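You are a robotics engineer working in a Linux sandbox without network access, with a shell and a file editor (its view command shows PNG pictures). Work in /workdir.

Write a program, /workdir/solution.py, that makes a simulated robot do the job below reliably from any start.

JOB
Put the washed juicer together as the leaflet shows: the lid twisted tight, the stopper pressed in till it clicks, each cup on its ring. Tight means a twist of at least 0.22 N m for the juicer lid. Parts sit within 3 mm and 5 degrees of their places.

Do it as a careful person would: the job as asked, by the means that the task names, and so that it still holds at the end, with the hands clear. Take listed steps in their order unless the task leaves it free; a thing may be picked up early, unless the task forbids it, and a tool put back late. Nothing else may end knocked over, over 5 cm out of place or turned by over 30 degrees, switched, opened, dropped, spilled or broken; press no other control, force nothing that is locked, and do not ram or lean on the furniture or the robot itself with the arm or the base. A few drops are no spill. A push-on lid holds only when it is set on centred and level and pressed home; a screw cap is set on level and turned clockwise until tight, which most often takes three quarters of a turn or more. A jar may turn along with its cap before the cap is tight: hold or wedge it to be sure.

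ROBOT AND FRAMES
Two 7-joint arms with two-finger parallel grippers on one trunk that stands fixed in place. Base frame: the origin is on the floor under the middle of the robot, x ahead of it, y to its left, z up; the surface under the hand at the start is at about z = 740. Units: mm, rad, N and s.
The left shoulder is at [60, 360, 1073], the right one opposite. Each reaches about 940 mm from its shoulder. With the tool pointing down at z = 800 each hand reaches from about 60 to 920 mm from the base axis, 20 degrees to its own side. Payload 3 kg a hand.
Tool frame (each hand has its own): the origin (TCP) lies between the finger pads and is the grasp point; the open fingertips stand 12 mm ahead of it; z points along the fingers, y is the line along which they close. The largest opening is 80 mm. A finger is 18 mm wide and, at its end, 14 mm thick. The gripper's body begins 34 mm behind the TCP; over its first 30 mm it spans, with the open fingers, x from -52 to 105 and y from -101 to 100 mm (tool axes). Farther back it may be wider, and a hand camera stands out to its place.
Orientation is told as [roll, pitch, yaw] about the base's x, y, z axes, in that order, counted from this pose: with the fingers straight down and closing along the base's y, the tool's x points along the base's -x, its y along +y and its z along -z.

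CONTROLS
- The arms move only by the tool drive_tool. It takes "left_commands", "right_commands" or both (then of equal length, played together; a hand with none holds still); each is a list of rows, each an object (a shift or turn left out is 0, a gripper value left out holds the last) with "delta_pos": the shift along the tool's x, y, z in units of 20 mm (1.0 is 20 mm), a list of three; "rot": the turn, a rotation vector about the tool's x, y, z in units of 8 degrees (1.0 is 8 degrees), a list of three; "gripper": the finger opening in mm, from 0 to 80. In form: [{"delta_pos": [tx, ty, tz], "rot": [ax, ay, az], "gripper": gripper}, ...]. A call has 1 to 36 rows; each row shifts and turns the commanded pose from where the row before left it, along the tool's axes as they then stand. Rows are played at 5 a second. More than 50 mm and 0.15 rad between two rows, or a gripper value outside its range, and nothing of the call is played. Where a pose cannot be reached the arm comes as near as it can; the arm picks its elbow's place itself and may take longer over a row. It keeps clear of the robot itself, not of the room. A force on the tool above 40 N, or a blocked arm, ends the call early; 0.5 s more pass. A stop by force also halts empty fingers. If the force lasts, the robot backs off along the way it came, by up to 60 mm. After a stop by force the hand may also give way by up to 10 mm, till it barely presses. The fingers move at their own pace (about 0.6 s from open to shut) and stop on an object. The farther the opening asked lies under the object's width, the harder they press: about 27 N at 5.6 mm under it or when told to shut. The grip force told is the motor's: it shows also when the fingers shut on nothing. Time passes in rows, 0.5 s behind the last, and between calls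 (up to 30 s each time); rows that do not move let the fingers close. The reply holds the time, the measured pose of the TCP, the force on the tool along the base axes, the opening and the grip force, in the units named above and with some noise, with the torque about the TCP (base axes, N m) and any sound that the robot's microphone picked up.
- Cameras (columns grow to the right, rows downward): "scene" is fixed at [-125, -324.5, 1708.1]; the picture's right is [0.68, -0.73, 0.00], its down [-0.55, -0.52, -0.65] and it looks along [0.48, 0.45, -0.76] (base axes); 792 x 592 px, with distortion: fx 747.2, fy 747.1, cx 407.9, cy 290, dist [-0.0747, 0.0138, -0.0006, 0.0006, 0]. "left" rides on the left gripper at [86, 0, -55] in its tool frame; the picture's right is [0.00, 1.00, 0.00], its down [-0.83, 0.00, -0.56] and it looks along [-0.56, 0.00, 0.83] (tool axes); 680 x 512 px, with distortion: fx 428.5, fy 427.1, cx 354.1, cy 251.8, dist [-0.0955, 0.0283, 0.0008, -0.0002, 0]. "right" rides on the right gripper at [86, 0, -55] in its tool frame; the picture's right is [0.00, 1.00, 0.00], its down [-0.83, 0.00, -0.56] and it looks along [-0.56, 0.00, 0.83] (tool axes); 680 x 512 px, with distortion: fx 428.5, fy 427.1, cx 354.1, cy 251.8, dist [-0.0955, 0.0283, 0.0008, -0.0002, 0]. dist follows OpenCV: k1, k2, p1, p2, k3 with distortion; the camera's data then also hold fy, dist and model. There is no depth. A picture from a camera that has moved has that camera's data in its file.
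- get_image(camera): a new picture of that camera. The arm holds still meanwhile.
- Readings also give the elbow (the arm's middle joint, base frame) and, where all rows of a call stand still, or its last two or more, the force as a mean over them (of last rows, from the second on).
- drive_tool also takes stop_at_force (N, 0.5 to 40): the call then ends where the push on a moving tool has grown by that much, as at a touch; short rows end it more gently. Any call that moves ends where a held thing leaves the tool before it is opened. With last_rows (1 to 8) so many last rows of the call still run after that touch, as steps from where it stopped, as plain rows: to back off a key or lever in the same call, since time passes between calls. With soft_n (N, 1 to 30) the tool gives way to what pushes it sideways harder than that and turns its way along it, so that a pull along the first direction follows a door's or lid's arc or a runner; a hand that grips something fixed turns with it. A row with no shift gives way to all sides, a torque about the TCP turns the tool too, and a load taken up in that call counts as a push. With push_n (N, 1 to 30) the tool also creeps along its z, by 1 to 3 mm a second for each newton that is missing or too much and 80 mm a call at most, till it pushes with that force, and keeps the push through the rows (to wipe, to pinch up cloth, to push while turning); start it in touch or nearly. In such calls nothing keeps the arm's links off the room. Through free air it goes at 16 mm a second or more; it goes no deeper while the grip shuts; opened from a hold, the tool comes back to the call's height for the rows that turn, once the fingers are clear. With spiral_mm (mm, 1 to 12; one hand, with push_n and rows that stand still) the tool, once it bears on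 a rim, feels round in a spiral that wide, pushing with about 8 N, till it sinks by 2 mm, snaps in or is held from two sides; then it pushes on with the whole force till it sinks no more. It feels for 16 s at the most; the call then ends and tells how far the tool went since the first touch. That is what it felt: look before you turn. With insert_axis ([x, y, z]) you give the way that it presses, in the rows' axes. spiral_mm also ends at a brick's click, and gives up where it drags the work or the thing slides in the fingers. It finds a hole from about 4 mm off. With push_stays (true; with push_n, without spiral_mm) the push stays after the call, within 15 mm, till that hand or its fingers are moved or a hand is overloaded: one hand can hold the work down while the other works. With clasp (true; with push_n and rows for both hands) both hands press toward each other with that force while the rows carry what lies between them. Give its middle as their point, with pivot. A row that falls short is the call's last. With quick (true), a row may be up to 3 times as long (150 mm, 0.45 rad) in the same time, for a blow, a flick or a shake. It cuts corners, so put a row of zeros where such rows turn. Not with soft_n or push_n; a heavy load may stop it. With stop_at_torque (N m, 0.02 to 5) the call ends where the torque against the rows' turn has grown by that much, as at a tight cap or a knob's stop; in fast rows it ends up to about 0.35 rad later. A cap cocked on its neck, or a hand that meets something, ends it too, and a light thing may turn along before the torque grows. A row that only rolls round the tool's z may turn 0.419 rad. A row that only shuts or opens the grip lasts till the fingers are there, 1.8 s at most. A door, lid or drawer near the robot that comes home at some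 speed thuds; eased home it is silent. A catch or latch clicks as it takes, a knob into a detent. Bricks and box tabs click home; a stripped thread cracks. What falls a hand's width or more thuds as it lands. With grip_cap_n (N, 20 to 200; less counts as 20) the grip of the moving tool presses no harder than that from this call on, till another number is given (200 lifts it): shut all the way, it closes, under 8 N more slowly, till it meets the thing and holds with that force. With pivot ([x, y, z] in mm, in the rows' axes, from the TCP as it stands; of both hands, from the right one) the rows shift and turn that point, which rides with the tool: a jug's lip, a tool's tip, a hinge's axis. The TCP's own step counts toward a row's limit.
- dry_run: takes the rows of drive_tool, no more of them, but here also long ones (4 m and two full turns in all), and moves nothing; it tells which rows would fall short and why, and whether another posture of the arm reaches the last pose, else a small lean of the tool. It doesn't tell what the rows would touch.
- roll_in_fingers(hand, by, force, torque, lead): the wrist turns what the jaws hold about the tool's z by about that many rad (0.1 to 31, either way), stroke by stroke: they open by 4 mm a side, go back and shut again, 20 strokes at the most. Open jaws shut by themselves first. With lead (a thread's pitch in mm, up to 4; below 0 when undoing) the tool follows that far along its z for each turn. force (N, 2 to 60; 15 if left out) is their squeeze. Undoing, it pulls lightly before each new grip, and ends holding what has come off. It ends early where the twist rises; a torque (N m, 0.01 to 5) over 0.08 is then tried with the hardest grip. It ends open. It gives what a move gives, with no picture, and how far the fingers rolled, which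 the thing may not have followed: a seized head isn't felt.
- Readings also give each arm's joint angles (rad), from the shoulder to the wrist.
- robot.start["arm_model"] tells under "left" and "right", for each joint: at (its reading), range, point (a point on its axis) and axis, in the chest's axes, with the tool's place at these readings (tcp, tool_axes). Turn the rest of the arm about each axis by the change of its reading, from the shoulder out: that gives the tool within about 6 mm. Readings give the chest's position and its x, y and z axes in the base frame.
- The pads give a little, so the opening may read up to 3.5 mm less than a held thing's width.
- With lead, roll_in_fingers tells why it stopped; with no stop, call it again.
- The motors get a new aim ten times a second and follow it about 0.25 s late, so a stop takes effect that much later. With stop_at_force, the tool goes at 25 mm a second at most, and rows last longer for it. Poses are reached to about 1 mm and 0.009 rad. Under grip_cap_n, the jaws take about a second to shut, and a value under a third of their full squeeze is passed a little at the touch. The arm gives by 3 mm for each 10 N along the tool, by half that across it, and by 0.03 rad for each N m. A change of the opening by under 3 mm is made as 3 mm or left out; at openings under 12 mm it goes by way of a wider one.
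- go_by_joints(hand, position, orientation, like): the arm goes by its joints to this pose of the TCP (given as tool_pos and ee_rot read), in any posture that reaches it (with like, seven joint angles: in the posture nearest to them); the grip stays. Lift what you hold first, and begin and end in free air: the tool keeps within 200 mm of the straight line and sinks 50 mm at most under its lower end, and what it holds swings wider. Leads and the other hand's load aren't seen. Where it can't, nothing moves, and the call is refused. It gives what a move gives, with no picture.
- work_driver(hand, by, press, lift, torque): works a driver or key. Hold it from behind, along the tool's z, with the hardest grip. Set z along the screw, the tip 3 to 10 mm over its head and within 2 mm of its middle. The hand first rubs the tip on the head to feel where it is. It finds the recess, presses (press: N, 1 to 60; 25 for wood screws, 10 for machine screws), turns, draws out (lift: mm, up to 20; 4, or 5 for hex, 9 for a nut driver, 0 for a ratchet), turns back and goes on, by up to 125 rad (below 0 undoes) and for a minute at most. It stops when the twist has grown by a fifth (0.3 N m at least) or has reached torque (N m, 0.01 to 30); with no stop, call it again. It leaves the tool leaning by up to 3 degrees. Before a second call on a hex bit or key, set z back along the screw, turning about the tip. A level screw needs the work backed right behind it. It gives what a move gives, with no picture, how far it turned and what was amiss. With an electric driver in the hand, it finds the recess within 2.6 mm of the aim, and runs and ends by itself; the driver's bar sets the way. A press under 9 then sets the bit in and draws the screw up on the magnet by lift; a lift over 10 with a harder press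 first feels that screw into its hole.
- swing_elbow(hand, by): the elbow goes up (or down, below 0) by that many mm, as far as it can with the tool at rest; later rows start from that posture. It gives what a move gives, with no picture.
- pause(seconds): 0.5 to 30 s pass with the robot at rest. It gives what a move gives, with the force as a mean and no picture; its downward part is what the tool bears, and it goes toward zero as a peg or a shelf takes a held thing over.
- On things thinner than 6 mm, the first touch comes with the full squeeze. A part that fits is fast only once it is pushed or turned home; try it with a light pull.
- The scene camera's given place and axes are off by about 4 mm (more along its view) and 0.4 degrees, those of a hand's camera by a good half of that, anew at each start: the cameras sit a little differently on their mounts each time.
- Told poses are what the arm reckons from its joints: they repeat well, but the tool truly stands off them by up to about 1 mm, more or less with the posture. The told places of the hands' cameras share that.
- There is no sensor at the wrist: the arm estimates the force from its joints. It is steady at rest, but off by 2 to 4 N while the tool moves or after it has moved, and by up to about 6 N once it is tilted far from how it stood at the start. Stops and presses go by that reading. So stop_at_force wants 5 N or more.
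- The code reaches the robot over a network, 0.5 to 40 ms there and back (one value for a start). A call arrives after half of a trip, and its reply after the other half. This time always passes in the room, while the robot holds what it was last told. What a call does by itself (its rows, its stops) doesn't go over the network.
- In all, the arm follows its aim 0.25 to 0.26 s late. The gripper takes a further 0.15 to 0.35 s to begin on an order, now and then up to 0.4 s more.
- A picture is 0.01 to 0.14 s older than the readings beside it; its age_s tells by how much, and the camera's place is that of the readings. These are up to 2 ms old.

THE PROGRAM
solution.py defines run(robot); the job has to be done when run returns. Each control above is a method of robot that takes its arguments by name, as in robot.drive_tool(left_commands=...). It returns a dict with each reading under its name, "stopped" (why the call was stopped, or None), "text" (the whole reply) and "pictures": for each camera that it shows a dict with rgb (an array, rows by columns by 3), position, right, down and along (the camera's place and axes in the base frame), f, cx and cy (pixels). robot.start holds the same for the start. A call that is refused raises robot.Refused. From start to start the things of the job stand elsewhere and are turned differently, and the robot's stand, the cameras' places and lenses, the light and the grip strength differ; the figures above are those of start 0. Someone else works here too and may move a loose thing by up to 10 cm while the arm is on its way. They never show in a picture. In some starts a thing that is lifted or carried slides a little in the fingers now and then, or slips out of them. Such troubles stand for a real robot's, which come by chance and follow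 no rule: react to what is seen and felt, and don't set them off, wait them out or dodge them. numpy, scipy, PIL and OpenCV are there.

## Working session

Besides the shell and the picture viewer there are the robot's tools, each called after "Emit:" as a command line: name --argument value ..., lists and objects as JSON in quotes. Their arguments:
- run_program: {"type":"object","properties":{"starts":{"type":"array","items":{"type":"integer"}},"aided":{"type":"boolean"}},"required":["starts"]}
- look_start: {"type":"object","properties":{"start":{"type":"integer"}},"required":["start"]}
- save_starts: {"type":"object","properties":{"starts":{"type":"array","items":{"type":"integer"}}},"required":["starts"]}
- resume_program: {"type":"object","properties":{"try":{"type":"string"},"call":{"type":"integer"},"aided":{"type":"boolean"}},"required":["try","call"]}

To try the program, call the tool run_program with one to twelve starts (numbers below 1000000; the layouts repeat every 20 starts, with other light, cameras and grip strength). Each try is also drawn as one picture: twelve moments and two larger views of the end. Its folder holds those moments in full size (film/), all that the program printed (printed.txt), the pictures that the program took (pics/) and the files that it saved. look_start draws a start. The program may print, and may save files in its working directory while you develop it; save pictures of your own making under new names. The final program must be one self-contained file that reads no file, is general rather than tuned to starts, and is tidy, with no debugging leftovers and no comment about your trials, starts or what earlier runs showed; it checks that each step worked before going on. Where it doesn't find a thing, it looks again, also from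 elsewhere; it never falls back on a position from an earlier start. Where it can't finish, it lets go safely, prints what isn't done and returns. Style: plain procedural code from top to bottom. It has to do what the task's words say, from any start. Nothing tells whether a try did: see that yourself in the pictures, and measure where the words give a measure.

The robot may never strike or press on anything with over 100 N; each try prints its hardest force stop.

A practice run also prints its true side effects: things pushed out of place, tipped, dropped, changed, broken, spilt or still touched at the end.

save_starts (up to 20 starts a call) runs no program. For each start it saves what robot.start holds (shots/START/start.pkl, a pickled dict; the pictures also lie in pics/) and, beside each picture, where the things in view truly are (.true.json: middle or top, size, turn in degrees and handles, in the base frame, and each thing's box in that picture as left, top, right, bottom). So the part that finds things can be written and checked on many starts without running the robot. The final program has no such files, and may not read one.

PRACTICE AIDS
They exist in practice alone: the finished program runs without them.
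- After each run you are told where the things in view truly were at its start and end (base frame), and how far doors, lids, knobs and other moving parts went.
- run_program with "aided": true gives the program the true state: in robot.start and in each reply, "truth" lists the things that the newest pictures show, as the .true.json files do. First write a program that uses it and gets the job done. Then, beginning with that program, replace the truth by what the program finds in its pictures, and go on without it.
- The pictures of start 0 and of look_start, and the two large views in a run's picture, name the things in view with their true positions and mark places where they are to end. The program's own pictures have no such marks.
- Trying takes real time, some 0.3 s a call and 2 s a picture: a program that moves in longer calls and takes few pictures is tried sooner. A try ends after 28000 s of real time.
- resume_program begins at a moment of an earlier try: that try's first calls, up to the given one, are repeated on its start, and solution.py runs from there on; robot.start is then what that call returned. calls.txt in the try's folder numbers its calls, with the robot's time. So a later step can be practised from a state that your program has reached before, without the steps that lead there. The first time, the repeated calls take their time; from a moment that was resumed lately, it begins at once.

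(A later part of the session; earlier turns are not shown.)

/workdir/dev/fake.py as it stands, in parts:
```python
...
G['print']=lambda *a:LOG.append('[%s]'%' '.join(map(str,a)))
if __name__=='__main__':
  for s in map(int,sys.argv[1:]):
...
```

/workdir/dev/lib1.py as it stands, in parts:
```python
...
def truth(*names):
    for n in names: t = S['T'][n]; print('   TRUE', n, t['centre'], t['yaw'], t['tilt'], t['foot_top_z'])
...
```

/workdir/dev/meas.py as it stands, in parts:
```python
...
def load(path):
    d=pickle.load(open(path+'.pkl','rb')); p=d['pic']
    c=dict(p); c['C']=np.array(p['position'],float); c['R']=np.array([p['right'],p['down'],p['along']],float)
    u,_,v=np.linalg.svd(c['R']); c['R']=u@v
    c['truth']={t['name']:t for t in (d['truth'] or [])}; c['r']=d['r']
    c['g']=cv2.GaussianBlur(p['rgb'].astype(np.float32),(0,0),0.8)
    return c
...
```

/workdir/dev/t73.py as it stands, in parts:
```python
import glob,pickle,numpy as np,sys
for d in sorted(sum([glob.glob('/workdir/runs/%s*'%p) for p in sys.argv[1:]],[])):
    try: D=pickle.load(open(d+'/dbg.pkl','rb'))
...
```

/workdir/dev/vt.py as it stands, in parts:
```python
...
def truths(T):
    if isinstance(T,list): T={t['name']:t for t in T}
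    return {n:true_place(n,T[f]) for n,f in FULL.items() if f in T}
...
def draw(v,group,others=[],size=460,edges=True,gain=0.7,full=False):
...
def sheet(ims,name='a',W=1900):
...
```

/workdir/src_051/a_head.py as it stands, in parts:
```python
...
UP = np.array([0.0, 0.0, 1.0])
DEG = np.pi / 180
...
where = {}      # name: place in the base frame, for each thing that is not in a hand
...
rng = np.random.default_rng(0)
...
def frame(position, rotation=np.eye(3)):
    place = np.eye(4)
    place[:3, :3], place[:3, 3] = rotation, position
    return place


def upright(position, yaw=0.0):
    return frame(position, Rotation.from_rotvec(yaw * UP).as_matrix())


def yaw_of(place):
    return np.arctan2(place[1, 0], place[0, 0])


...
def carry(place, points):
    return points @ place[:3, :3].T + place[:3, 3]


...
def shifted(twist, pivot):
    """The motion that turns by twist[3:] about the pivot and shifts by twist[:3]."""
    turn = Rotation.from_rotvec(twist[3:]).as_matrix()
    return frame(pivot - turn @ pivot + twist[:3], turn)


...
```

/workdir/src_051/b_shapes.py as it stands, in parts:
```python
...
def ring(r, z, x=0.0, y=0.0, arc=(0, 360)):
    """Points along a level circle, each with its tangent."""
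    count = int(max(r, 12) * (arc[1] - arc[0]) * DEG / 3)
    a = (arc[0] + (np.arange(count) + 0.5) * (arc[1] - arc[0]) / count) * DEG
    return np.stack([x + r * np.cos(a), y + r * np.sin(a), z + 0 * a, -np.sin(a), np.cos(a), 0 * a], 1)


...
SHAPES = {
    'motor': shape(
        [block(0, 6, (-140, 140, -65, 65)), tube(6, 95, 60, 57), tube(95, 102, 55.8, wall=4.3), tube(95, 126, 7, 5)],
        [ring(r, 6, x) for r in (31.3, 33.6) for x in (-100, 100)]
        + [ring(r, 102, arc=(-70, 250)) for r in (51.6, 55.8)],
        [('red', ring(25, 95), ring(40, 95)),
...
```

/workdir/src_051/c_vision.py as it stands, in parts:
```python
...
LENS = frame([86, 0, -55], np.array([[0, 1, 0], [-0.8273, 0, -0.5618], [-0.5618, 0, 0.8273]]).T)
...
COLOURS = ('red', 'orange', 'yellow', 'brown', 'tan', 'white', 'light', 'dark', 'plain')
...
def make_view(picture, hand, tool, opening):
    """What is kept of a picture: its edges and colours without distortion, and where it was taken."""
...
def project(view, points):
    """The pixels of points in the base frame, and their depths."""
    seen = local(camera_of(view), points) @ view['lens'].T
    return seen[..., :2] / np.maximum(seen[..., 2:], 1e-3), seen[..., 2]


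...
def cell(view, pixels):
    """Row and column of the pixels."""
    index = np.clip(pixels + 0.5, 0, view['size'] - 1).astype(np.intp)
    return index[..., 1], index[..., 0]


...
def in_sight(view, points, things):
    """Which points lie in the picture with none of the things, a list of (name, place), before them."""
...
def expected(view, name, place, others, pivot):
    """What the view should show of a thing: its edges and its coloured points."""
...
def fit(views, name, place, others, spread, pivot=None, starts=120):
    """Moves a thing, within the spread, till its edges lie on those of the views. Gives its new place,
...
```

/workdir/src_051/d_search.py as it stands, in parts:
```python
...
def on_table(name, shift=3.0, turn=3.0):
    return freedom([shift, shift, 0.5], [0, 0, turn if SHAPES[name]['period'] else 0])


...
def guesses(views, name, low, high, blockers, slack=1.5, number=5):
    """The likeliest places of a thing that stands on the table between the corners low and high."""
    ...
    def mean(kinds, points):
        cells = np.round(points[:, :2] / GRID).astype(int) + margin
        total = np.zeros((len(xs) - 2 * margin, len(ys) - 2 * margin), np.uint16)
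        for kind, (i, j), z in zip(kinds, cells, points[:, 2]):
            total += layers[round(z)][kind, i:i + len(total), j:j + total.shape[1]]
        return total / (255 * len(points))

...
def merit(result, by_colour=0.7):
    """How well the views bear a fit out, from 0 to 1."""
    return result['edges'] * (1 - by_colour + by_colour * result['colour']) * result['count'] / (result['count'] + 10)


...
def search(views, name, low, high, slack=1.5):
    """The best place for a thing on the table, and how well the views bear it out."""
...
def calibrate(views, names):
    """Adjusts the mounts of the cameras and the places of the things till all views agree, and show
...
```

View /workdir/pics/a.png

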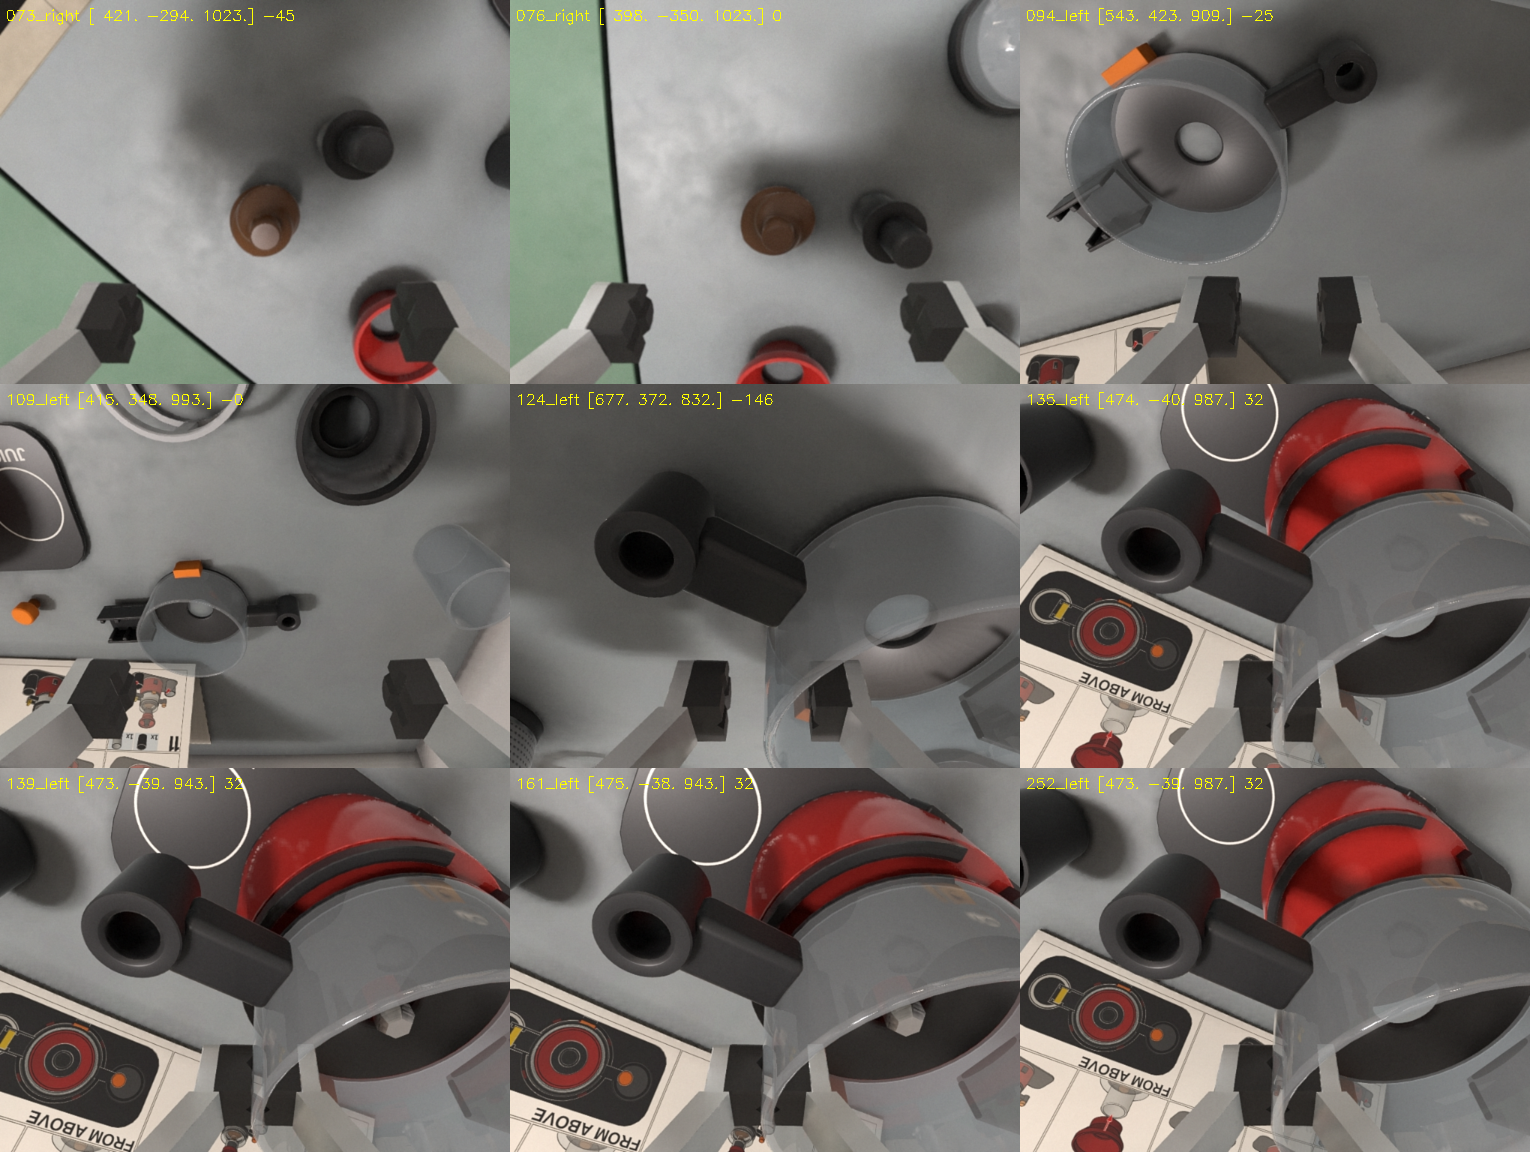

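```bash
cd /workdir; sed -n 1,164p src/c_vision.py; sed -n 1,38p src/b_shapes.py; cat dev/vt.py; cat runs/051_start263/pics/010_left.json; ls data data/20
```

```text
# ---------------------------------------------------------------- pictures

LENS = frame([86, 0, -55], np.array([[0, 1, 0], [-0.8273, 0, -0.5618], [-0.5618, 0, 0.8273]]).T)
SECTORS = 8
COLOURS = ('red', 'orange', 'yellow', 'brown', 'tan', 'white', 'light', 'dark', 'plain')


def colour_maps(rgb):
    """A map with one bit for each of COLOURS, from a picture in which the lit table has the value 1."""
    hue, sat, value = cv2.split(cv2.cvtColor(rgb, cv2.COLOR_RGB2HSV))
    hue, shade = (hue + 60) % 360 - 60, min(np.median(value[:350]), 1)
    maps = dict(red=(abs(hue) < 11) & (sat > 0.3), orange=(abs(hue - 25) < 10) & (sat > 0.62),
                yellow=(abs(hue - 50) < 12) & (sat > 0.5), brown=(abs(hue - 19) < 8) & (sat > 0.28) & (value < 1.3),
                tan=(abs(hue - 31) < 7) & (abs(sat - 0.45) < 0.18), white=(sat < 0.28) & (value > 1.1 * shade),
                light=(sat < 0.25) & (value > 0.9 * shade), dark=(sat < 0.35) & (value < 0.78),
                plain=(sat < 0.2) & (value > 0.55 * shade) & (value < 1.25))
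    return sum(maps[colour].astype(np.uint16) << bit for bit, colour in enumerate(COLOURS))


def find_edges(rgb):
    """Edge points to a fraction of a pixel and, for each sector of direction, a map of the nearest one."""
    dx, dy = cv2.Sobel(rgb, cv2.CV_32F, 1, 0), cv2.Sobel(rgb, cv2.CV_32F, 0, 1)
    xx, yy, xy = (dx * dx).mean(2), (dy * dy).mean(2), (dx * dy).mean(2)
    angle = 0.5 * np.arctan2(2 * xy, xx - yy)
    size = np.sqrt((xx + yy + np.hypot(xx - yy, 2 * xy)) / 2)
    noise = max(np.median(size), 2.0)
    slopes = [(8 * size * f(angle)).astype(np.int16) for f in (np.cos, np.sin)]
    rows, cols = np.nonzero(cv2.Canny(*slopes, 8 * 1.7 * noise, 8 * 3.3 * noise, L2gradient=True))
    points, angle = np.stack([cols, rows], 1).astype(np.float32), angle[rows, cols]
    normal = np.stack([np.cos(angle), np.sin(angle)], 1)
    a, b, c = [map_coordinates(size, (points + k * normal).T[::-1], order=1, mode='nearest') for k in (-1, 0, 1)]
    points += normal * np.clip(0.5 * (a - c) / np.minimum(a - 2 * b + c, -1e-3), -0.7, 0.7)[:, None]
    nearest = np.zeros((SECTORS, *size.shape), np.uint16)
    for sector in range(SECTORS):
        chosen = np.nonzero(abs(wrap(angle - sector * np.pi / SECTORS, np.pi)) < 20 * DEG)[0]
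        if len(chosen):
            others = np.ones(size.shape, np.uint8)
            others[rows[chosen], cols[chosen]] = 0
            labels = cv2.distanceTransformWithLabels(others, cv2.DIST_L2, 5, labelType=cv2.DIST_LABEL_PIXEL)[1]
            nearest[sector] = chosen[labels - 1]
    return np.vstack([points, [[-99, -99]]]).astype(np.float32), nearest


def make_view(picture, hand, tool, opening):
    """What is kept of a picture: its edges and colours without distortion, and where it was taken."""
    lens = np.array([[picture['f'], 0, picture['cx']], [0, picture['fy'], picture['cy']], [0, 0, 1]])
    size = picture['rgb'].shape[1::-1]
    maps = cv2.initUndistortRectifyMap(lens, np.array(picture['dist']), None, lens, size, cv2.CV_32F)
    rgb = cv2.remap(picture['rgb'].astype(np.float32), *maps, cv2.INTER_CUBIC, None, cv2.BORDER_REPLICATE)
    rgb = cv2.GaussianBlur(rgb, (0, 0), 0.8)
    points, nearest = find_edges(rgb)
    greys = state.setdefault('greys', {}).setdefault(hand, [])
    greys.append(np.median(rgb[:350], (0, 1)))
    fingers = [('finger', tool @ upright([0, side * opening / 2, 0], (1 - side) * np.pi / 2)) for side in (1, -1)]
    return dict(hand=hand, tool=tool, lens=lens, size=np.array(size), points=points, nearest=nearest,
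                colours=colour_maps(np.maximum(rgb, 0) / np.median(greys[:8], 0)), fingers=fingers)


def camera_of(view):
    return view['tool'] @ LENS @ mount.get(view['hand'], np.eye(4))


def project(view, points):
    """The pixels of points in the base frame, and their depths."""
    seen = local(camera_of(view), points) @ view['lens'].T
    return seen[..., :2] / np.maximum(seen[..., 2:], 1e-3), seen[..., 2]


def in_picture(view, pixels):
    return ((pixels > 3) & (pixels < view['size'] - 4)).all(-1)


def cell(view, pixels):
    """Row and column of the pixels."""
    index = np.clip(pixels + 0.5, 0, view['size'] - 1).astype(np.intp)
    return index[..., 1], index[..., 0]


def sector_of(normals):
    return np.round(np.arctan2(normals[..., 1], normals[..., 0]) * SECTORS / np.pi).astype(np.intp) % SECTORS


def normals_of(view, points, tangents):
    along = unit(project(view, points + 0.1 * tangents)[0] - project(view, points)[0])
    return along[..., ::-1] * [-1, 1]


def in_sight(view, points, things):
    """Which points lie in the picture with none of the things, a list of (name, place), before them."""
    eye = camera_of(view)[:3, 3]
    free = in_picture(view, project(view, points)[0])
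    rays, length = unit(eye - points), np.linalg.norm(eye - points, axis=1)
    for name, place in things + view['fingers']:
        middle, reach = carry(place, SHAPES[name]['middle']), SHAPES[name]['reach']
        closest = ((middle - points) * rays).sum(1)
        chord = np.sqrt(np.maximum(reach ** 2 - ((middle - points) ** 2).sum(1) + closest ** 2, 0))
        first, last = np.maximum(closest - chord, 1.5), np.minimum(closest + chord, length)
        hit = np.nonzero(free & (last > first))[0]
        if len(hit):
            steps = first[hit, None] + (last - first)[hit, None] * np.linspace(0, 1, 64) ** 1.3
            path = local(place, points[hit, None] + steps[..., None] * rays[hit, None])
            free[hit] = gap(name, path.astype(np.float32), True).min(1) > (1.0 if name == 'finger' else -0.3)
    return free


def edges_from(eye, name, place):
    """The edges of a thing as seen from the eye: points and tangents in the base frame."""
    eye, model = local(place, eye), SHAPES[name]
    edges = [model['edges']]
    cones = [(*s['low'], s['z'][0], *s['high'], s['z'][1], s['x']) for s in model['solids'] if 'x' in s]
    for r0, z0, r1, z1, x in cones if tilt_of(place) > FALLEN else model['flanks']:
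        cosine = (r0 + (r1 - r0) / (z1 - z0) * (eye[2] - z0)) / max(np.hypot(eye[0] - x, eye[1]), 1e-6)
        for side in (1, -1) if abs(cosine) < 0.9 else ():
            out = heading(np.arctan2(eye[1], eye[0] - x) + side * np.arccos(cosine))
            edges.append(line(r0 * out + [x, 0, z0], r1 * out + [x, 0, z1]))
    edges = np.vstack(edges)
    return carry(place, edges[:, :3]), edges[:, 3:] @ place[:3, :3].T


def pixel_rates(view, points, pivot):
    """How the pixels of points change with each of the six parts of a twist about the pivot."""
    steps = [0.1 * axis + 0 * points for axis in np.eye(3)]
    steps += [np.cross(1e-3 * axis, points - pivot) for axis in np.eye(3)]
    rates = np.stack([project(view, points + step)[0] - project(view, points)[0] for step in steps], -1)
    return rates / np.repeat([0.1, 1e-3], 3)


def expected(view, name, place, others, pivot):
    """What the view should show of a thing: its edges and its coloured points."""
    points, tangents = edges_from(camera_of(view)[:3, 3], name, place)
    paint = SHAPES[name]['coat' if tilt_of(place) > FALLEN else 'paint']
    colours = np.concatenate([np.full(len(spots), COLOURS.index(colour)) for colour, spots in paint])
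    spots = carry(place, np.vstack([spots for _, spots in paint]))
    free = in_sight(view, np.vstack([points, spots]), [(name, place)] + others)
    edge_free, spot_free = free[:len(points)], free[len(points):]
    points, spots = points[edge_free], spots[spot_free]
    pixels, depth = project(view, points)
    normals = normals_of(view, points, tangents[edge_free])
    return dict(view=view, pixels=pixels, normals=normals, sectors=sector_of(normals),
                rates=pixel_rates(view, points, pivot), slack=np.hypot(0.8, 0.25 * view['lens'][0, 0] / depth),
                colours=colours[spot_free], spots=project(view, spots)[0], spot_rates=pixel_rates(view, spots, pivot))


def misses(model, twists):
    """For each twist: the way from each expected edge point to the nearest edge, across it and in all."""
    view = model['view']
    pixels = model['pixels'] + np.tensordot(twists, model['rates'], (1, 2))
    way = view['points'][view['nearest'][(model['sectors'], *cell(view, pixels))]] - pixels
    across = (way * model['normals']).sum(-1)
    return across, np.maximum(abs(across), np.linalg.norm(way, axis=-1) - 1.0)


def colours_met(model, twists):
    """For each twist: how many of the expected coloured points show their colour."""
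    view, pixels = model['view'], model['spots'] + np.tensordot(twists, model['spot_rates'], (1, 2))
    return (view['colours'][cell(view, pixels)] >> model['colours'] & 1).sum(1)


def freedom(shift, turn, axes=np.eye(3)):
    """Twists, as columns, that are one standard deviation of a place along and about the given axes."""
    spread = np.kron(np.eye(2), axes) * np.concatenate([shift, np.array(turn) * DEG])
    return spread[:, spread.any(0)]


# ---------------------------------------------------------------- shapes of the things

def tube(z0, z1, r0, r1=None, wall=99.0, x=0.0, clear=False):
    """An upright round solid with the radius r0 at the height z0 and r1 at z1."""
    return dict(z=(z0, z1), low=(r0,), high=(r1 or r0,), wall=wall, x=x, clear=clear)


def block(z0, z1, low, high=None):
    """A solid between two rectangles, each given as (x0, x1, y0, y1)."""
    return dict(z=(z0, z1), low=low, high=high or low, clear=False)


def ring(r, z, x=0.0, y=0.0, arc=(0, 360)):
    """Points along a level circle, each with its tangent."""
    count = int(max(r, 12) * (arc[1] - arc[0]) * DEG / 3)
    a = (arc[0] + (np.arange(count) + 0.5) * (arc[1] - arc[0]) / count) * DEG
    return np.stack([x + r * np.cos(a), y + r * np.sin(a), z + 0 * a, -np.sin(a), np.cos(a), 0 * a], 1)


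def line(a, b, step=2.5):
    """Points along a straight edge, each with its tangent."""
    a, b = np.array(a, float), np.array(b, float)
    length = np.linalg.norm(b - a)
    along = np.linspace(1.5, length - 1.5, max(3, int(length / step)))[:, None]
    return np.hstack([a + along * unit(b - a), 0 * along + unit(b - a)])


def outline(z, x0, x1, y0, y1, step=2.5):
    corners = [(x0, y0, z), (x1, y0, z), (x1, y1, z), (x0, y1, z)]
    return np.vstack([line(corners[i - 1], corners[i], step) for i in range(4)])


def posts(z0, z1, x0, x1, y0, y1):
    return np.vstack([line((x, y, z0), (x, y, z1)) for x in (x0, x1) for y in (y0, y1)])


def shape(solids, marks, paint, edges=(), flanks=(), period=None, rests=(), coat=()):
    """Marks are the level edges that show from above. Flanks are cones, (r0, z0, r1, z1, x), whose
import sys, glob, pickle, time, os
import numpy as np, cv2
exec(''.join(open(f).read() for f in sorted(glob.glob('/workdir/src/[a-d]_*.py'))), globals())
FULL={'motor':'juicer motor','leaflet':'juicer leaflet','block':'stopper block','hopper':'feed hopper','bowl':'juicer bowl','seal':'shaft seal','gate':'pulp gate','stopper':'spout stopper','auger':'juicer auger','cage':'sweeper cage','strainer':'juice strainer','lid':'juicer lid','pulp cup':'pulp cup','pusher':'food pusher','juice cup':'juice cup'}
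def true_place(n,t):
    T=upright([t['centre'][0],t['centre'][1],t['foot_top_z'][0]],t['yaw']*DEG)
    if n=='bowl': T[:3,3]=carry(T,np.array([2.7,3.3,0]))
    return T
def truths(T):
    if isinstance(T,list): T={t['name']:t for t in T}
    return {n:true_place(n,T[f]) for n,f in FULL.items() if f in T}
def loadview(path,hand=None,told=False):
    d=pickle.load(open(path+'.pkl','rb')); p=d['pic']; r=d['r'] or {}
    C=np.array(p['position'],float); R=np.array([p['right'],p['down'],p['along']],float); u,_,v=np.linalg.svd(R); cam=frame(C,(u@v).T)
    if hand is None:
        hand=min(HANDS,key=lambda h:np.linalg.norm(np.array(r[h+'_tool_pos'])-C))
    if hand+'_tool_pos' in r and not told: tool=tool_frame(np.array(list(r[hand+'_tool_pos'])+list(r[hand+'_ee_rot'])))
    else: tool=cam@np.linalg.inv(LENS)
    v=make_view(p,hand,tool,r.get(hand+'_grip_width',80)); v['pic']=p; v['truth']=truths(d['truth'] or []); v['name']=path.split('/')[-1]; v['told']=cam; v['r']=r
    return v
def undist(v):
    p=v['pic']; return cv2.undistort(p['rgb'],v['lens'],np.array(p['dist']))
def draw(v,group,others=[],size=460,edges=True,gain=0.7,full=False):
    m=expected(v,*group[0],others,np.zeros(3)); im=(255*(undist(v)/255.)**gain).astype(np.uint8)[:,:,::-1]
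    pts=m['pixels']
    if len(pts)==0 or full: lo=np.zeros(2,int); hi=v['size']
    else: lo=np.maximum(pts.min(0)-14,0).astype(int); hi=np.minimum(pts.max(0)+14,v['size']).astype(int)
    k=size/max(hi-lo)
    im=cv2.resize(im[lo[1]:hi[1],lo[0]:hi[0]],None,fx=k,fy=k,interpolation=cv2.INTER_CUBIC)
    if edges:
        for p in ((v['points']-lo+.5)*k).astype(int):
            if 0<=p[0]<im.shape[1] and 0<=p[1]<im.shape[0]: im[p[1],p[0]]=(255,255,0)
    if len(pts):
        ap=misses(m,np.zeros((1,6)))[1][0]/m['slack']
        for p,a in zip((pts-lo+.5)*k-.5,ap): cv2.circle(im,(int(p[0]*8),int(p[1]*8)),9,(0,255,0) if a<1.2 else (255,0,255),-1,cv2.LINE_AA,3)
    im=im[::-1,::-1].copy(); cv2.putText(im,v['name'],(3,14),0,0.5,(0,255,255),1)
    return im
def sheet(ims,name='a',W=1900):
    rows=[];cur=[];w=0
    for i in ims:
        if w+i.shape[1]>W and cur: rows.append(cur);cur=[];w=0
        cur.append(i);w+=i.shape[1]
    rows.append(cur)
    W=max(sum(i.shape[1] for i in r) for r in rows)
    out=np.zeros((sum(max(i.shape[0] for i in r) for r in rows),W,3),np.uint8);y=0
    for r in rows:
        x=0
        for i in r: out[y:y+i.shape[0],x:x+i.shape[1]]=i;x+=i.shape[1]
        y+=max(i.shape[0] for i in r)
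    cv2.imwrite('/workdir/pics/'+name+'.png',out)
def mount0():
    m=pickle.load(open('/workdir/dev/mount0.pkl','rb'))
    for h in HANDS:
        a=np.array([m[h[0]+str(i)] for i in range(6)]); mount[h]=frame(a[:3],Rotation.from_rotvec(-a[3:]/1000).as_matrix())
{"position": [531.0, 249.1, 1138.3], "right": [-0.9365, 0.3509, -0.0003], "down": [0.29, 0.7747, 0.5619], "along": [0.1974, 0.5261, -0.8272], "f": 428.5, "cx": 354.1, "cy": 251.8, "fy": 427.1, "dist": [-0.0955, 0.0283, 0.0008, -0.0002, 0], "model": "radial", "age_s": 0.052}data:
20
21
22
23
24
25
26
27
28
29
30
31
32
33
34
35
36
37
38
39

data/20:
cal.pkl
calls.txt
cl0.pkl
cl0.png
cl1.pkl
cl1.png
cr0.pkl
cr0.png
cr1.pkl
cr1.png
film
film.png
pics
printed.txt
sl0.pkl
sl0.png
sl1.pkl
sl1.png
sl2.pkl
sl2.png
sl3.pkl
sl3.png
sl4.pkl
sl4.png
sl5.pkl
sl5.png
solution.py
sr0.pkl
sr0.png
sr1.pkl
sr1.png
sr2.pkl
sr2.png
sr3.pkl
sr3.png
sr4.pkl
sr4.png
sr5.pkl
sr5.png
truth.pkl
```

```bash
cd /workdir/dev; export OMP_NUM_THREADS=1 OPENBLAS_NUM_THREADS=1; cat > t74.py <<'E'
import vt,json
from vt import *
def survey_views(d,n=16):
    fs=sorted(glob.glob(d+'/pics/*.json'),key=lambda f:int(os.path.basename(f).split('_')[0]))
    fs=[f for f in fs if not os.path.basename(f).startswith('000') and 'true' not in f][:n]; views=[]
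    for store in (where,held,mount,state): store.clear()
    for f in fs:
        p=json.load(open(f)); 
        if p['position'][2]<1050: continue
        p['rgb']=cv2.imread(f[:-5]+'.png')[:,:,::-1].copy(); hand='left' if 'left' in os.path.basename(f) else 'right'
        R=np.array([p['right'],p['down'],p['along']],float); u,_,v=np.linalg.svd(R); cam=frame(p['position'],(u@v).T)
        v=make_view(p,hand,cam@np.linalg.inv(LENS),80); v['pic']=p; v['name']=os.path.basename(f); views.append(v)
    return views
def redness(views,place,spots,colour='red',blockers=[]):
    pts=carry(place,spots); out=[]
    for view in views:
        free=in_sight(view,pts+5*UP,blockers)
        out.append((view['colours'][cell(view,project(view,pts)[0])]>>COLOURS.index(colour)&1)[free])
    return out
if __name__=='__main__':
    d=glob.glob('/workdir/runs/'+sys.argv[1]+'*')[0]; views=survey_views(d); print(len(views))
    q,place=search(views,'motor',np.array([230,-480]),np.array([1000,740]),3.0); print(q,place[:2,3],yaw_of(place)/DEG)
    for rnd in range(2):
        ways=[place,place@upright([0,0,0],np.pi)]
        res=[fit(views,'motor',p,[],on_table('motor')) for p in ways]
        for r in res: print('  ',(r['place'][:2,3]).round(1),round(yaw_of(r['place'])/DEG,1),'edges %.3f colour %.3f merit %.3f'%(r['edges'],r['colour'],merit(r)))
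        where['motor']=res[int(np.argmax([merit(r) for r in res]))]['place']; calibrate(views,['motor']); place=where['motor']
    spots=ring(53.6,99,arc=(258,282))[:,:3]
    for p in (place,place@upright([0,0,0],np.pi)):
        for c in ('red','dark'): print(round(yaw_of(p)/DEG),c,[round(float(x.mean()),1) if len(x) else None for x in redness(views,p,spots,c)])
    sheet([draw(v,[('motor',place)],size=380,edges=False) for v in views if len(expected(v,'motor',place,[],np.zeros(3))['pixels'])>100])
E
python t74.py 051_start263
```

```text
16
0.43084872755508746 [516.53260207  43.45321774] -87.81455416682279
   [515.6  44.5] -88.1 edges 0.545 colour 0.879 merit 0.497
   [515.7  44.6] 92.0 edges 0.536 colour 0.758 merit 0.444
   [518.9  46.5] -88.2 edges 0.630 colour 0.886 merit 0.578
   [519.   46.4] 91.9 edges 0.620 colour 0.767 merit 0.517
-88 red [None, None, None, None, 1.0, None, None, 0.9, None, None, None, None, 1.0, None, None, 0.9]
-88 dark [None, None, None, None, 0.0, None, None, 0.0, None, None, None, None, 0.0, None, None, 0.3]
92 red [None, None, None, None, 0.0, 0.0, None, 0.0, None, None, None, None, None, 0.0, None, 0.0]
92 dark [None, None, None, None, 1.0, 0.7, None, 0.0, None, None, None, None, None, 1.0, None, 1.0]
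```

View /workdir/pics/a.png

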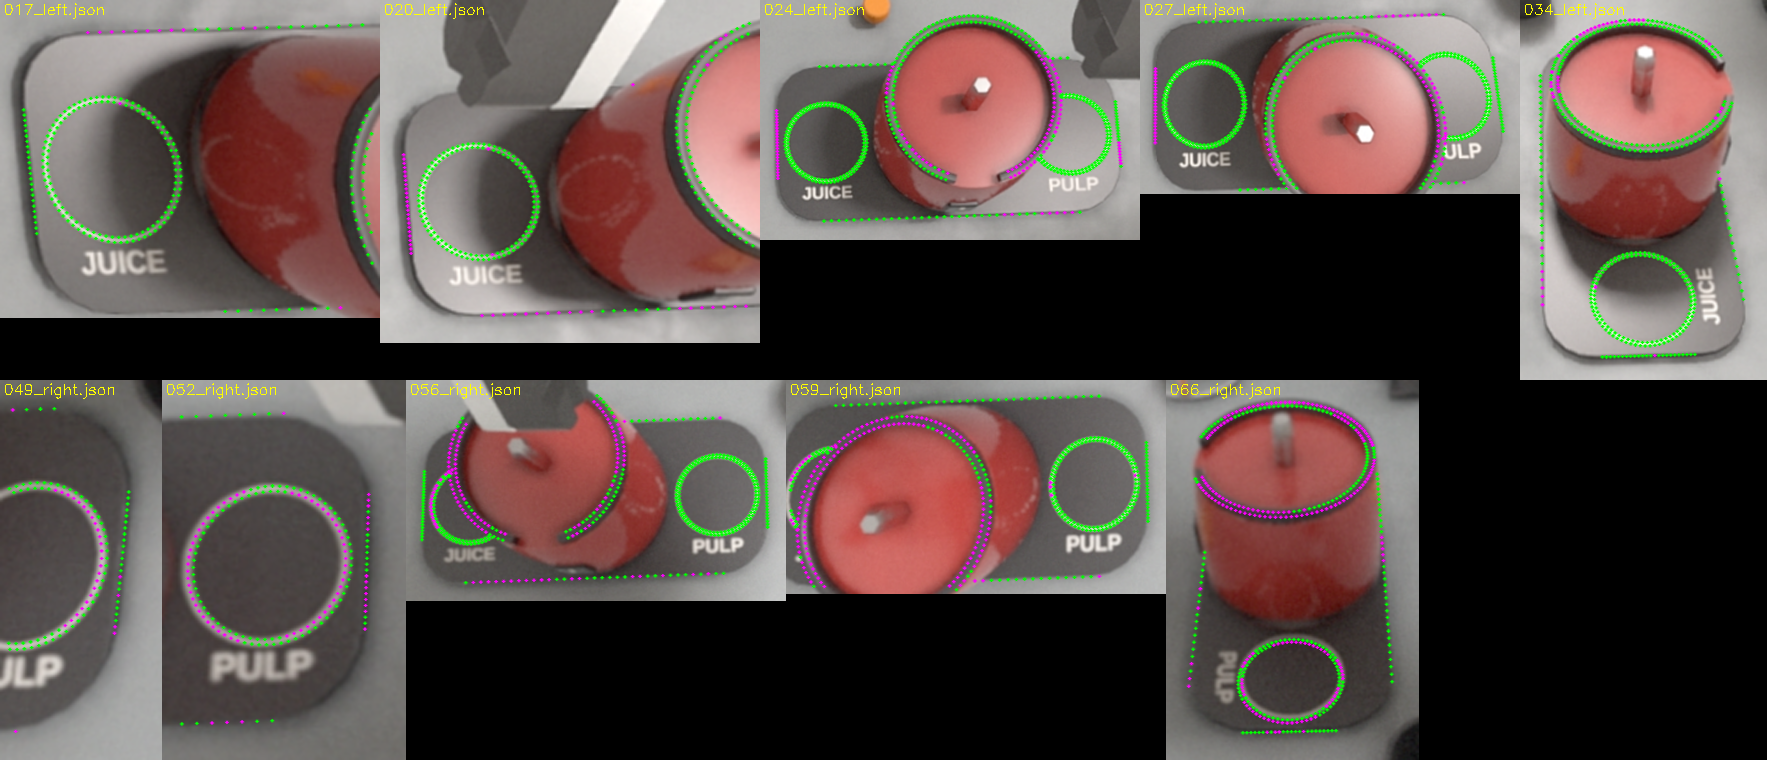

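```bash
cd /workdir/dev; export OMP_NUM_THREADS=1 OPENBLAS_NUM_THREADS=1; cat > t75.py <<'E'
from t74 import *
import vt
d=glob.glob('/workdir/runs/051_start263*')[0]; views=survey_views(d)
tools=[v['tool'].copy() for v in views]
g=guesses(views,'motor',np.array([230,-480]),np.array([1000,740]),[],3.0)
print([(p[:2,3].tolist(),round(yaw_of(p)/DEG)) for p in g])
vt.guesses=lambda *a:g
for seed in range(14):
    vt.rng=R=np.random.default_rng(seed)
    for v,t in zip(views,tools): v['tool']=t@shifted(np.append(R.normal(0,.05,3),R.normal(0,.0004,3)),np.zeros(3))
    q,place=search(views,'motor',None,None,3.0)
    res=[fit(views,'motor',p,[],on_table('motor')) for p in [place,place@upright([0,0,0],np.pi)]]
    print(seed,'%.2f'%q,place[:2,3].round(1),round(yaw_of(place)/DEG,1),' | '.join('%s %.1f e %.3f c %.3f m %.3f'%((r['place'][:2,3]).round(1),yaw_of(r['place'])/DEG,r['edges'],r['colour'],merit(r)) for r in res))
E
python t75.py
```

```text
[([516.0, 46.0], -89), ([516.0, 54.0], -86), ([516.0, 38.0], -89), ([524.0, 48.0], -83), ([508.0, 48.0], 6)]
0 0.44 [516.2  43.7] -87.7 [515.6  44.6] -88.1 e 0.545 c 0.880 m 0.498 | [515.7  44.5] 91.9 e 0.534 c 0.755 m 0.442
1 0.44 [516.3  43.4] -87.5 [515.5  44.4] -88.1 e 0.540 c 0.875 m 0.491 | [515.5  44.4] 91.9 e 0.532 c 0.762 m 0.442
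2 0.41 [515.5  47.4] -88.1 [515.7  44.4] -88.1 e 0.537 c 0.875 m 0.488 | [515.9  44.1] 92.1 e 0.502 c 0.751 m 0.413
3 0.47 [515.8  44.1] -88.0 [515.6  44.5] -88.1 e 0.542 c 0.876 m 0.494 | [515.6  44.5] 91.9 e 0.534 c 0.759 m 0.443
4 0.45 [516.1  43.5] -87.8 [515.6  44.5] -88.1 e 0.549 c 0.874 m 0.499 | [515.6  44.5] 91.9 e 0.542 c 0.758 m 0.449
5 0.41 [515.6  47.7] -88.0 [516.1  44. ] -88.0 e 0.502 c 0.871 m 0.455 | [515.9  44.6] 91.9 e 0.524 c 0.760 m 0.434
6 0.44 [516.2  43.7] -87.7 [515.5  44.5] -88.0 e 0.547 c 0.877 m 0.498 | [515.5  44.5] 92.0 e 0.538 c 0.759 m 0.446
7 0.45 [516.2  43.5] -87.8 [515.6  44.6] -88.1 e 0.545 c 0.884 m 0.500 | [515.7  44.5] 91.9 e 0.532 c 0.757 m 0.441
8 0.44 [516.1  43.5] -87.7 [515.7  44.3] -88.1 e 0.542 c 0.874 m 0.493 | [515.7  44.3] 91.9 e 0.532 c 0.756 m 0.440
9 0.44 [516.2  43.8] -87.8 [515.6  44.5] -88.1 e 0.549 c 0.874 m 0.499 | [515.8  44.5] 92.0 e 0.539 c 0.758 m 0.447
10 0.42 [515.6  47.2] -87.9 [515.6  44.4] -88.1 e 0.530 c 0.879 m 0.484 | [515.7  44.5] 92.0 e 0.520 c 0.754 m 0.429
11 0.44 [516.1  43.4] -87.8 [515.5  44.6] -88.1 e 0.546 c 0.875 m 0.497 | [515.7  44.6] 92.0 e 0.536 c 0.760 m 0.444
12 0.41 [515.4  47.5] -87.7 [515.6  44.3] -88.1 e 0.528 c 0.880 m 0.483 | [516.1  43.5] 92.1 e 0.486 c 0.757 m 0.402
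13 0.43 [516.2  43.5] -87.6 [515.7  44.6] -88.1 e 0.530 c 0.880 m 0.484 | [515.6  44.5] 91.9 e 0.520 c 0.757 m 0.430
```

```bash
cd /workdir/dev; export OMP_NUM_THREADS=1 OPENBLAS_NUM_THREADS=1; cat > t76.py <<'E'
from t74 import *
import vt,re
runs=sorted(sum([glob.glob('/workdir/runs/%s*'%p) for p in '051 050 049 048 047 046 039 038 037 035 034 033'.split()],[]),reverse=True)[int(sys.argv[1])::2]
t0=time.time()
for d in runs:
    if time.time()-t0>270: break
    s=int(re.search(r'start(\d+)',d).group(1)); T=truths(pickle.load(open('/workdir/data/%d/truth.pkl'%(20+s%20),'rb')))['motor']
    views=survey_views(d)
    if len(views)<12: continue
    wrong=T@upright([rng.normal(0,2),rng.normal(0,2),0],np.pi)
    where['motor']=fit(views,'motor',wrong,[],on_table('motor'))['place']; calibrate(views,['motor']); P=where['motor']@upright([0,0,0],np.pi)
    out=[]
    for spots,c in ((ring(53.6,99,arc=(258,282))[:,:3],'red'),(ring(53.6,99,arc=(258,282))[:,:3],'dark'),(SHAPES['motor']['paint'][1][1],'light')):
        v=[np.concatenate(redness(views,p,spots,c)) for p in (P,where['motor'])]; out.append('%s %.2f %.2f (%d %d)'%(c,v[0].mean(),v[1].mean(),len(v[0]),len(v[1])))
    print(d[-12:],s%20,'err',(P-T)[:2,3].round(1),*out,flush=True)
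E
(python t76.py 0 > /tmp/n0.txt 2>&1 &); python t76.py 1 > /tmp/n1.txt 2>&1; sleep 6; cat /tmp/n0.txt /tmp/n1.txt | sort -k2,2n
```

```text
035_start140 0 err [-0.1  0.5] red 0.64 0.00 (28 40) dark 0.00 0.65 (28 40) light 0.55 0.17 (392 387)
037_start200 0 err [0.3 0.9] red 0.75 0.00 (28 36) dark 0.04 0.58 (28 36) light 0.52 0.24 (392 381)
046_start240 0 err [-0.5  0.6] red 0.68 0.00 (28 35) dark 0.04 0.60 (28 35) light 0.57 0.16 (392 380)
051_start260 0 err [-0.5  1.4] red 0.61 0.00 (28 45) dark 0.04 0.62 (28 45) light 0.56 0.18 (392 381)
034_start121 1 err [-2.1 -0.5] red 0.82 0.00 (49 54) dark 0.02 0.65 (49 54) light 0.53 0.25 (374 454)
037_start201 1 err [0.7 1.4] red 0.71 0.00 (49 56) dark 0.04 0.75 (49 56) light 0.59 0.25 (380 462)
046_start241 1 err [ 0.3 -0.7] red 0.86 0.00 (49 53) dark 0.00 0.72 (49 53) light 0.55 0.25 (376 453)
051_start261 1 err [ 0.8 -0. ] red 0.82 0.00 (49 53) dark 0.04 0.77 (49 53) light 0.59 0.29 (378 463)
034_start122 2 err [ 0.4 -1. ] red 1.00 0.00 (54 49) dark 0.00 0.84 (54 49) light 0.64 0.02 (500 550)
035_start142 2 err [0.5 0.9] red 1.00 0.00 (53 50) dark 0.00 0.84 (53 50) light 0.64 0.05 (485 543)
037_start202 2 err [-0.4 -0.4] red 1.00 0.00 (54 49) dark 0.00 0.78 (54 49) light 0.64 0.04 (500 544)
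047_start242 2 err [-0.1 -0.3] red 1.00 0.00 (55 53) dark 0.00 0.81 (55 53) light 0.66 0.05 (477 537)
051_start262 2 err [ 1.8 -1. ] red 1.00 0.04 (54 48) dark 0.00 0.90 (54 48) light 0.59 0.03 (485 544)
033_start103 3 err [1.8 0.1] red 0.82 0.00 (28 37) dark 0.04 0.73 (28 37) light 0.55 0.20 (440 396)
034_start123 3 err [ 1.4 -1.6] red 0.89 0.00 (28 37) dark 0.04 0.57 (28 37) light 0.48 0.21 (436 394)
037_start203 3 err [-0.7  0.5] red 0.96 0.00 (28 35) dark 0.04 0.91 (28 35) light 0.49 0.20 (436 401)
047_start243 3 err [-1.  -0.2] red 1.00 0.00 (28 35) dark 0.00 0.69 (28 35) light 0.53 0.21 (432 425)
051_start263 3 err [0.6 0.2] red 0.96 0.00 (28 35) dark 0.07 0.74 (28 35) light 0.54 0.20 (436 415)
034_start124 4 err [ 1.5 -0.2] red 1.00 0.00 (42 56) dark 0.00 0.59 (42 56) light 0.54 0.27 (448 491)
038_start204 4 err [-1.1 -0.4] red 0.98 0.00 (42 56) dark 0.02 0.66 (42 56) light 0.57 0.27 (448 491)
047_start244 4 err [-1.3  0.6] red 1.00 0.00 (42 55) dark 0.00 0.64 (42 55) light 0.60 0.27 (448 494)
051_start264 4 err [ 0.4 -1.5] red 0.95 0.00 (42 56) dark 0.00 0.79 (42 56) light 0.54 0.27 (448 494)
033_start105 5 err [-0.9 -1.4] red 0.80 0.00 (35 42) dark 0.00 0.67 (35 42) light 0.52 0.19 (453 504)
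038_start205 5 err [ 0.5 -0.9] red 0.72 0.00 (39 42) dark 0.00 0.67 (39 42) light 0.61 0.18 (479 504)
047_start245 5 err [ 0.7 -0.9] red 0.76 0.05 (37 42) dark 0.00 0.64 (37 42) light 0.61 0.16 (460 504)
051_start265 5 err [ 1.4 -1. ] red 0.83 0.00 (42 42) dark 0.00 0.79 (42 42) light 0.55 0.19 (488 504)
033_start106 6 err [0.2 0.2] red 0.68 0.00 (28 51) dark 0.11 0.73 (28 51) light 0.52 0.23 (448 351)
038_start206 6 err [ 0.8 -1.1] red 0.71 0.00 (35 51) dark 0.14 0.69 (35 51) light 0.51 0.23 (448 352)
047_start246 6 err [ 0.4 -0. ] red 0.74 0.00 (38 50) dark 0.05 0.70 (38 50) light 0.51 0.22 (448 358)
033_start107 7 err [ 0.  -0.1] red 0.93 0.00 (28 35) dark 0.04 0.91 (28 35) light 0.51 0.24 (432 434)
038_start207 7 err [-0.3 -1.7] red 0.71 0.19 (28 36) dark 0.04 0.44 (28 36) light 0.47 0.24 (434 444)
047_start247 7 err [-0.3 -1. ] red 0.75 0.03 (28 35) dark 0.04 0.60 (28 35) light 0.48 0.24 (442 407)
034_start128 8 err [-0.8 -0. ] red 0.69 0.02 (49 56) dark 0.02 0.68 (49 56) light 0.71 0.04 (511 491)
038_start208 8 err [-0.4  1.9] red 0.82 0.00 (50 56) dark 0.00 0.80 (50 56) light 0.71 0.02 (526 503)
048_start248 8 err [ 1.9 -0.9] red 0.85 0.04 (53 56) dark 0.00 0.84 (53 56) light 0.64 0.02 (529 502)
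034_start129 9 err [-1.7  1.8] red 1.00 0.04 (49 48) dark 0.00 0.65 (49 48) light 0.69 0.00 (507 519)
038_start209 9 err [ 0.7 -0.6] red 1.00 0.00 (49 47) dark 0.00 0.70 (49 47) light 0.72 0.00 (507 525)
048_start249 9 err [ 0.5 -0.8] red 1.00 0.00 (49 48) dark 0.00 0.58 (49 48) light 0.67 0.00 (517 530)
033_start110 10 err [-1.1  0.7] red 0.95 0.00 (40 54) dark 0.03 0.67 (40 54) light 0.51 0.23 (448 345)
038_start210 10 err [-1.6 -1. ] red 0.94 0.00 (35 56) dark 0.06 0.57 (35 56) light 0.52 0.23 (448 352)
048_start250 10 err [ 0.3 -2.1] red 0.88 0.00 (42 53) dark 0.05 0.68 (42 53) light 0.48 0.23 (448 346)
034_start131 11 err [1.9 0.1] red 1.00 0.00 (42 51) dark 0.00 0.63 (42 51) light 0.52 0.29 (448 472)
038_start211 11 err [0.6 0.3] red 1.00 0.00 (42 49) dark 0.02 0.67 (42 49) light 0.55 0.28 (448 485)
048_start251 11 err [-2.1 -0.5] red 0.98 0.00 (42 49) dark 0.02 0.57 (42 49) light 0.52 0.28 (448 489)
033_start112 12 err [ 1.5 -0.5] red 1.00 0.03 (56 39) dark 0.00 1.00 (56 39) light 0.71 0.00 (502 447)
039_start212 12 err [-0.2 -0.4] red 1.00 0.00 (56 41) dark 0.00 1.00 (56 41) light 0.75 0.00 (505 487)
048_start252 12 err [-1.6  0.6] red 1.00 0.00 (56 42) dark 0.00 0.93 (56 42) light 0.68 0.00 (503 471)
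049_start252 12 err [-1.7  0.6] red 1.00 0.00 (56 42) dark 0.00 0.83 (56 42) light 0.70 0.00 (500 469)
049_start272 12 err [ 1.5 -0.7] red 1.00 0.00 (56 37) dark 0.00 0.92 (56 37) light 0.72 0.00 (503 478)
049_start292 12 err [0.4 0.1] red 1.00 0.00 (55 39) dark 0.00 0.95 (55 39) light 0.70 0.00 (499 469)
049_start312 12 err [0.3 1.6] red 1.00 0.00 (56 43) dark 0.00 1.00 (56 43) light 0.67 0.00 (510 494)
049_start332 12 err [1.6 0.8] red 0.93 0.02 (56 42) dark 0.02 1.00 (56 42) light 0.69 0.00 (509 480)
049_start352 12 err [0.5 1.8] red 1.00 0.00 (56 38) dark 0.00 1.00 (56 38) light 0.64 0.00 (505 492)
034_start133 13 err [-0.6 -0.4] red 0.64 0.00 (28 39) dark 0.14 0.69 (28 39) light 0.50 0.24 (448 348)
039_start213 13 err [0.8 2.5] red 0.68 0.00 (28 47) dark 0.07 0.49 (28 47) light 0.50 0.23 (448 359)
048_start253 13 err [1.7 0.9] red 0.64 0.00 (28 53) dark 0.11 0.68 (28 53) light 0.47 0.22 (448 375)
035_start134 14 err [-0.3  0.5] red 0.95 0.00 (42 49) dark 0.00 0.86 (42 49) light 0.60 0.24 (448 504)
037_start214 14 err [0.  0.2] red 1.00 0.00 (36 47) dark 0.03 0.70 (36 47) light 0.62 0.24 (406 504)
046_start234 14 err [1.6 0.2] red 1.00 0.08 (39 49) dark 0.00 0.71 (39 49) light 0.58 0.25 (420 504)
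050_start254 14 err [-0.  -1.5] red 1.00 0.00 (40 42) dark 0.00 0.62 (40 42) light 0.58 0.24 (416 504)
035_start135 15 err [-1.4  0. ] red 0.86 0.00 (29 39) dark 0.07 0.72 (29 39) light 0.46 0.23 (422 413)
039_start215 15 err [-1.1  0.8] red 0.81 0.00 (31 41) dark 0.03 0.71 (31 41) light 0.49 0.19 (417 415)
046_start235 15 err [ 0.2 -0.4] red 0.96 0.00 (28 38) dark 0.04 0.92 (28 38) light 0.47 0.24 (414 427)
050_start255 15 err [-0.2 -1.5] red 0.72 0.05 (29 39) dark 0.03 0.72 (29 39) light 0.49 0.22 (427 440)
035_start136 16 err [ 1.2 -1.7] red 1.00 0.00 (37 42) dark 0.00 0.62 (37 42) light 0.56 0.24 (402 504)
037_start216 16 err [-0.9  0.3] red 1.00 0.00 (39 42) dark 0.00 0.50 (39 42) light 0.55 0.24 (394 504)
046_start236 16 err [1.1 0.6] red 0.97 0.00 (37 42) dark 0.00 0.69 (37 42) light 0.53 0.24 (372 504)
050_start256 16 err [ 0.7 -0.8] red 0.97 0.00 (39 42) dark 0.00 0.74 (39 42) light 0.53 0.24 (372 504)
035_start137 17 err [1.8 0.8] red 0.98 0.00 (42 36) dark 0.00 0.75 (42 36) light 0.49 0.21 (512 490)
039_start217 17 err [ 1.7 -0.4] red 1.00 0.03 (42 35) dark 0.00 0.60 (42 35) light 0.56 0.26 (510 484)
046_start237 17 err [-0.1  0.4] red 1.00 0.00 (42 39) dark 0.00 0.79 (42 39) light 0.52 0.17 (515 469)
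050_start257 17 err [-0.1  1.5] red 1.00 0.00 (42 39) dark 0.00 0.64 (42 39) light 0.54 0.21 (508 471)
035_start138 18 err [-1.1  0.3] red 1.00 0.00 (42 49) dark 0.00 0.57 (42 49) light 0.62 0.24 (448 493)
039_start218 18 err [0.7 0. ] red 1.00 0.00 (42 49) dark 0.00 0.61 (42 49) light 0.61 0.24 (448 487)
046_start238 18 err [1. 1.] red 0.88 0.10 (42 50) dark 0.00 0.42 (42 50) light 0.56 0.25 (439 464)
050_start258 18 err [1.  0.5] red 0.95 0.00 (42 49) dark 0.00 0.67 (42 49) light 0.56 0.23 (448 502)
035_start139 19 err [ 0.7 -0.5] red 0.98 0.06 (42 54) dark 0.02 0.59 (42 54) light 0.59 0.21 (444 531)
039_start219 19 err [ 1.3 -1.2] red 1.00 0.11 (42 55) dark 0.00 0.55 (42 55) light 0.59 0.22 (438 511)
046_start239 19 err [-0.1  1.2] red 1.00 0.00 (42 51) dark 0.00 0.82 (42 51) light 0.55 0.21 (440 531)
050_start259 19 err [0.  0.8] red 0.98 0.05 (42 56) dark 0.02 0.59 (42 56) light 0.58 0.22 (438 513)
```

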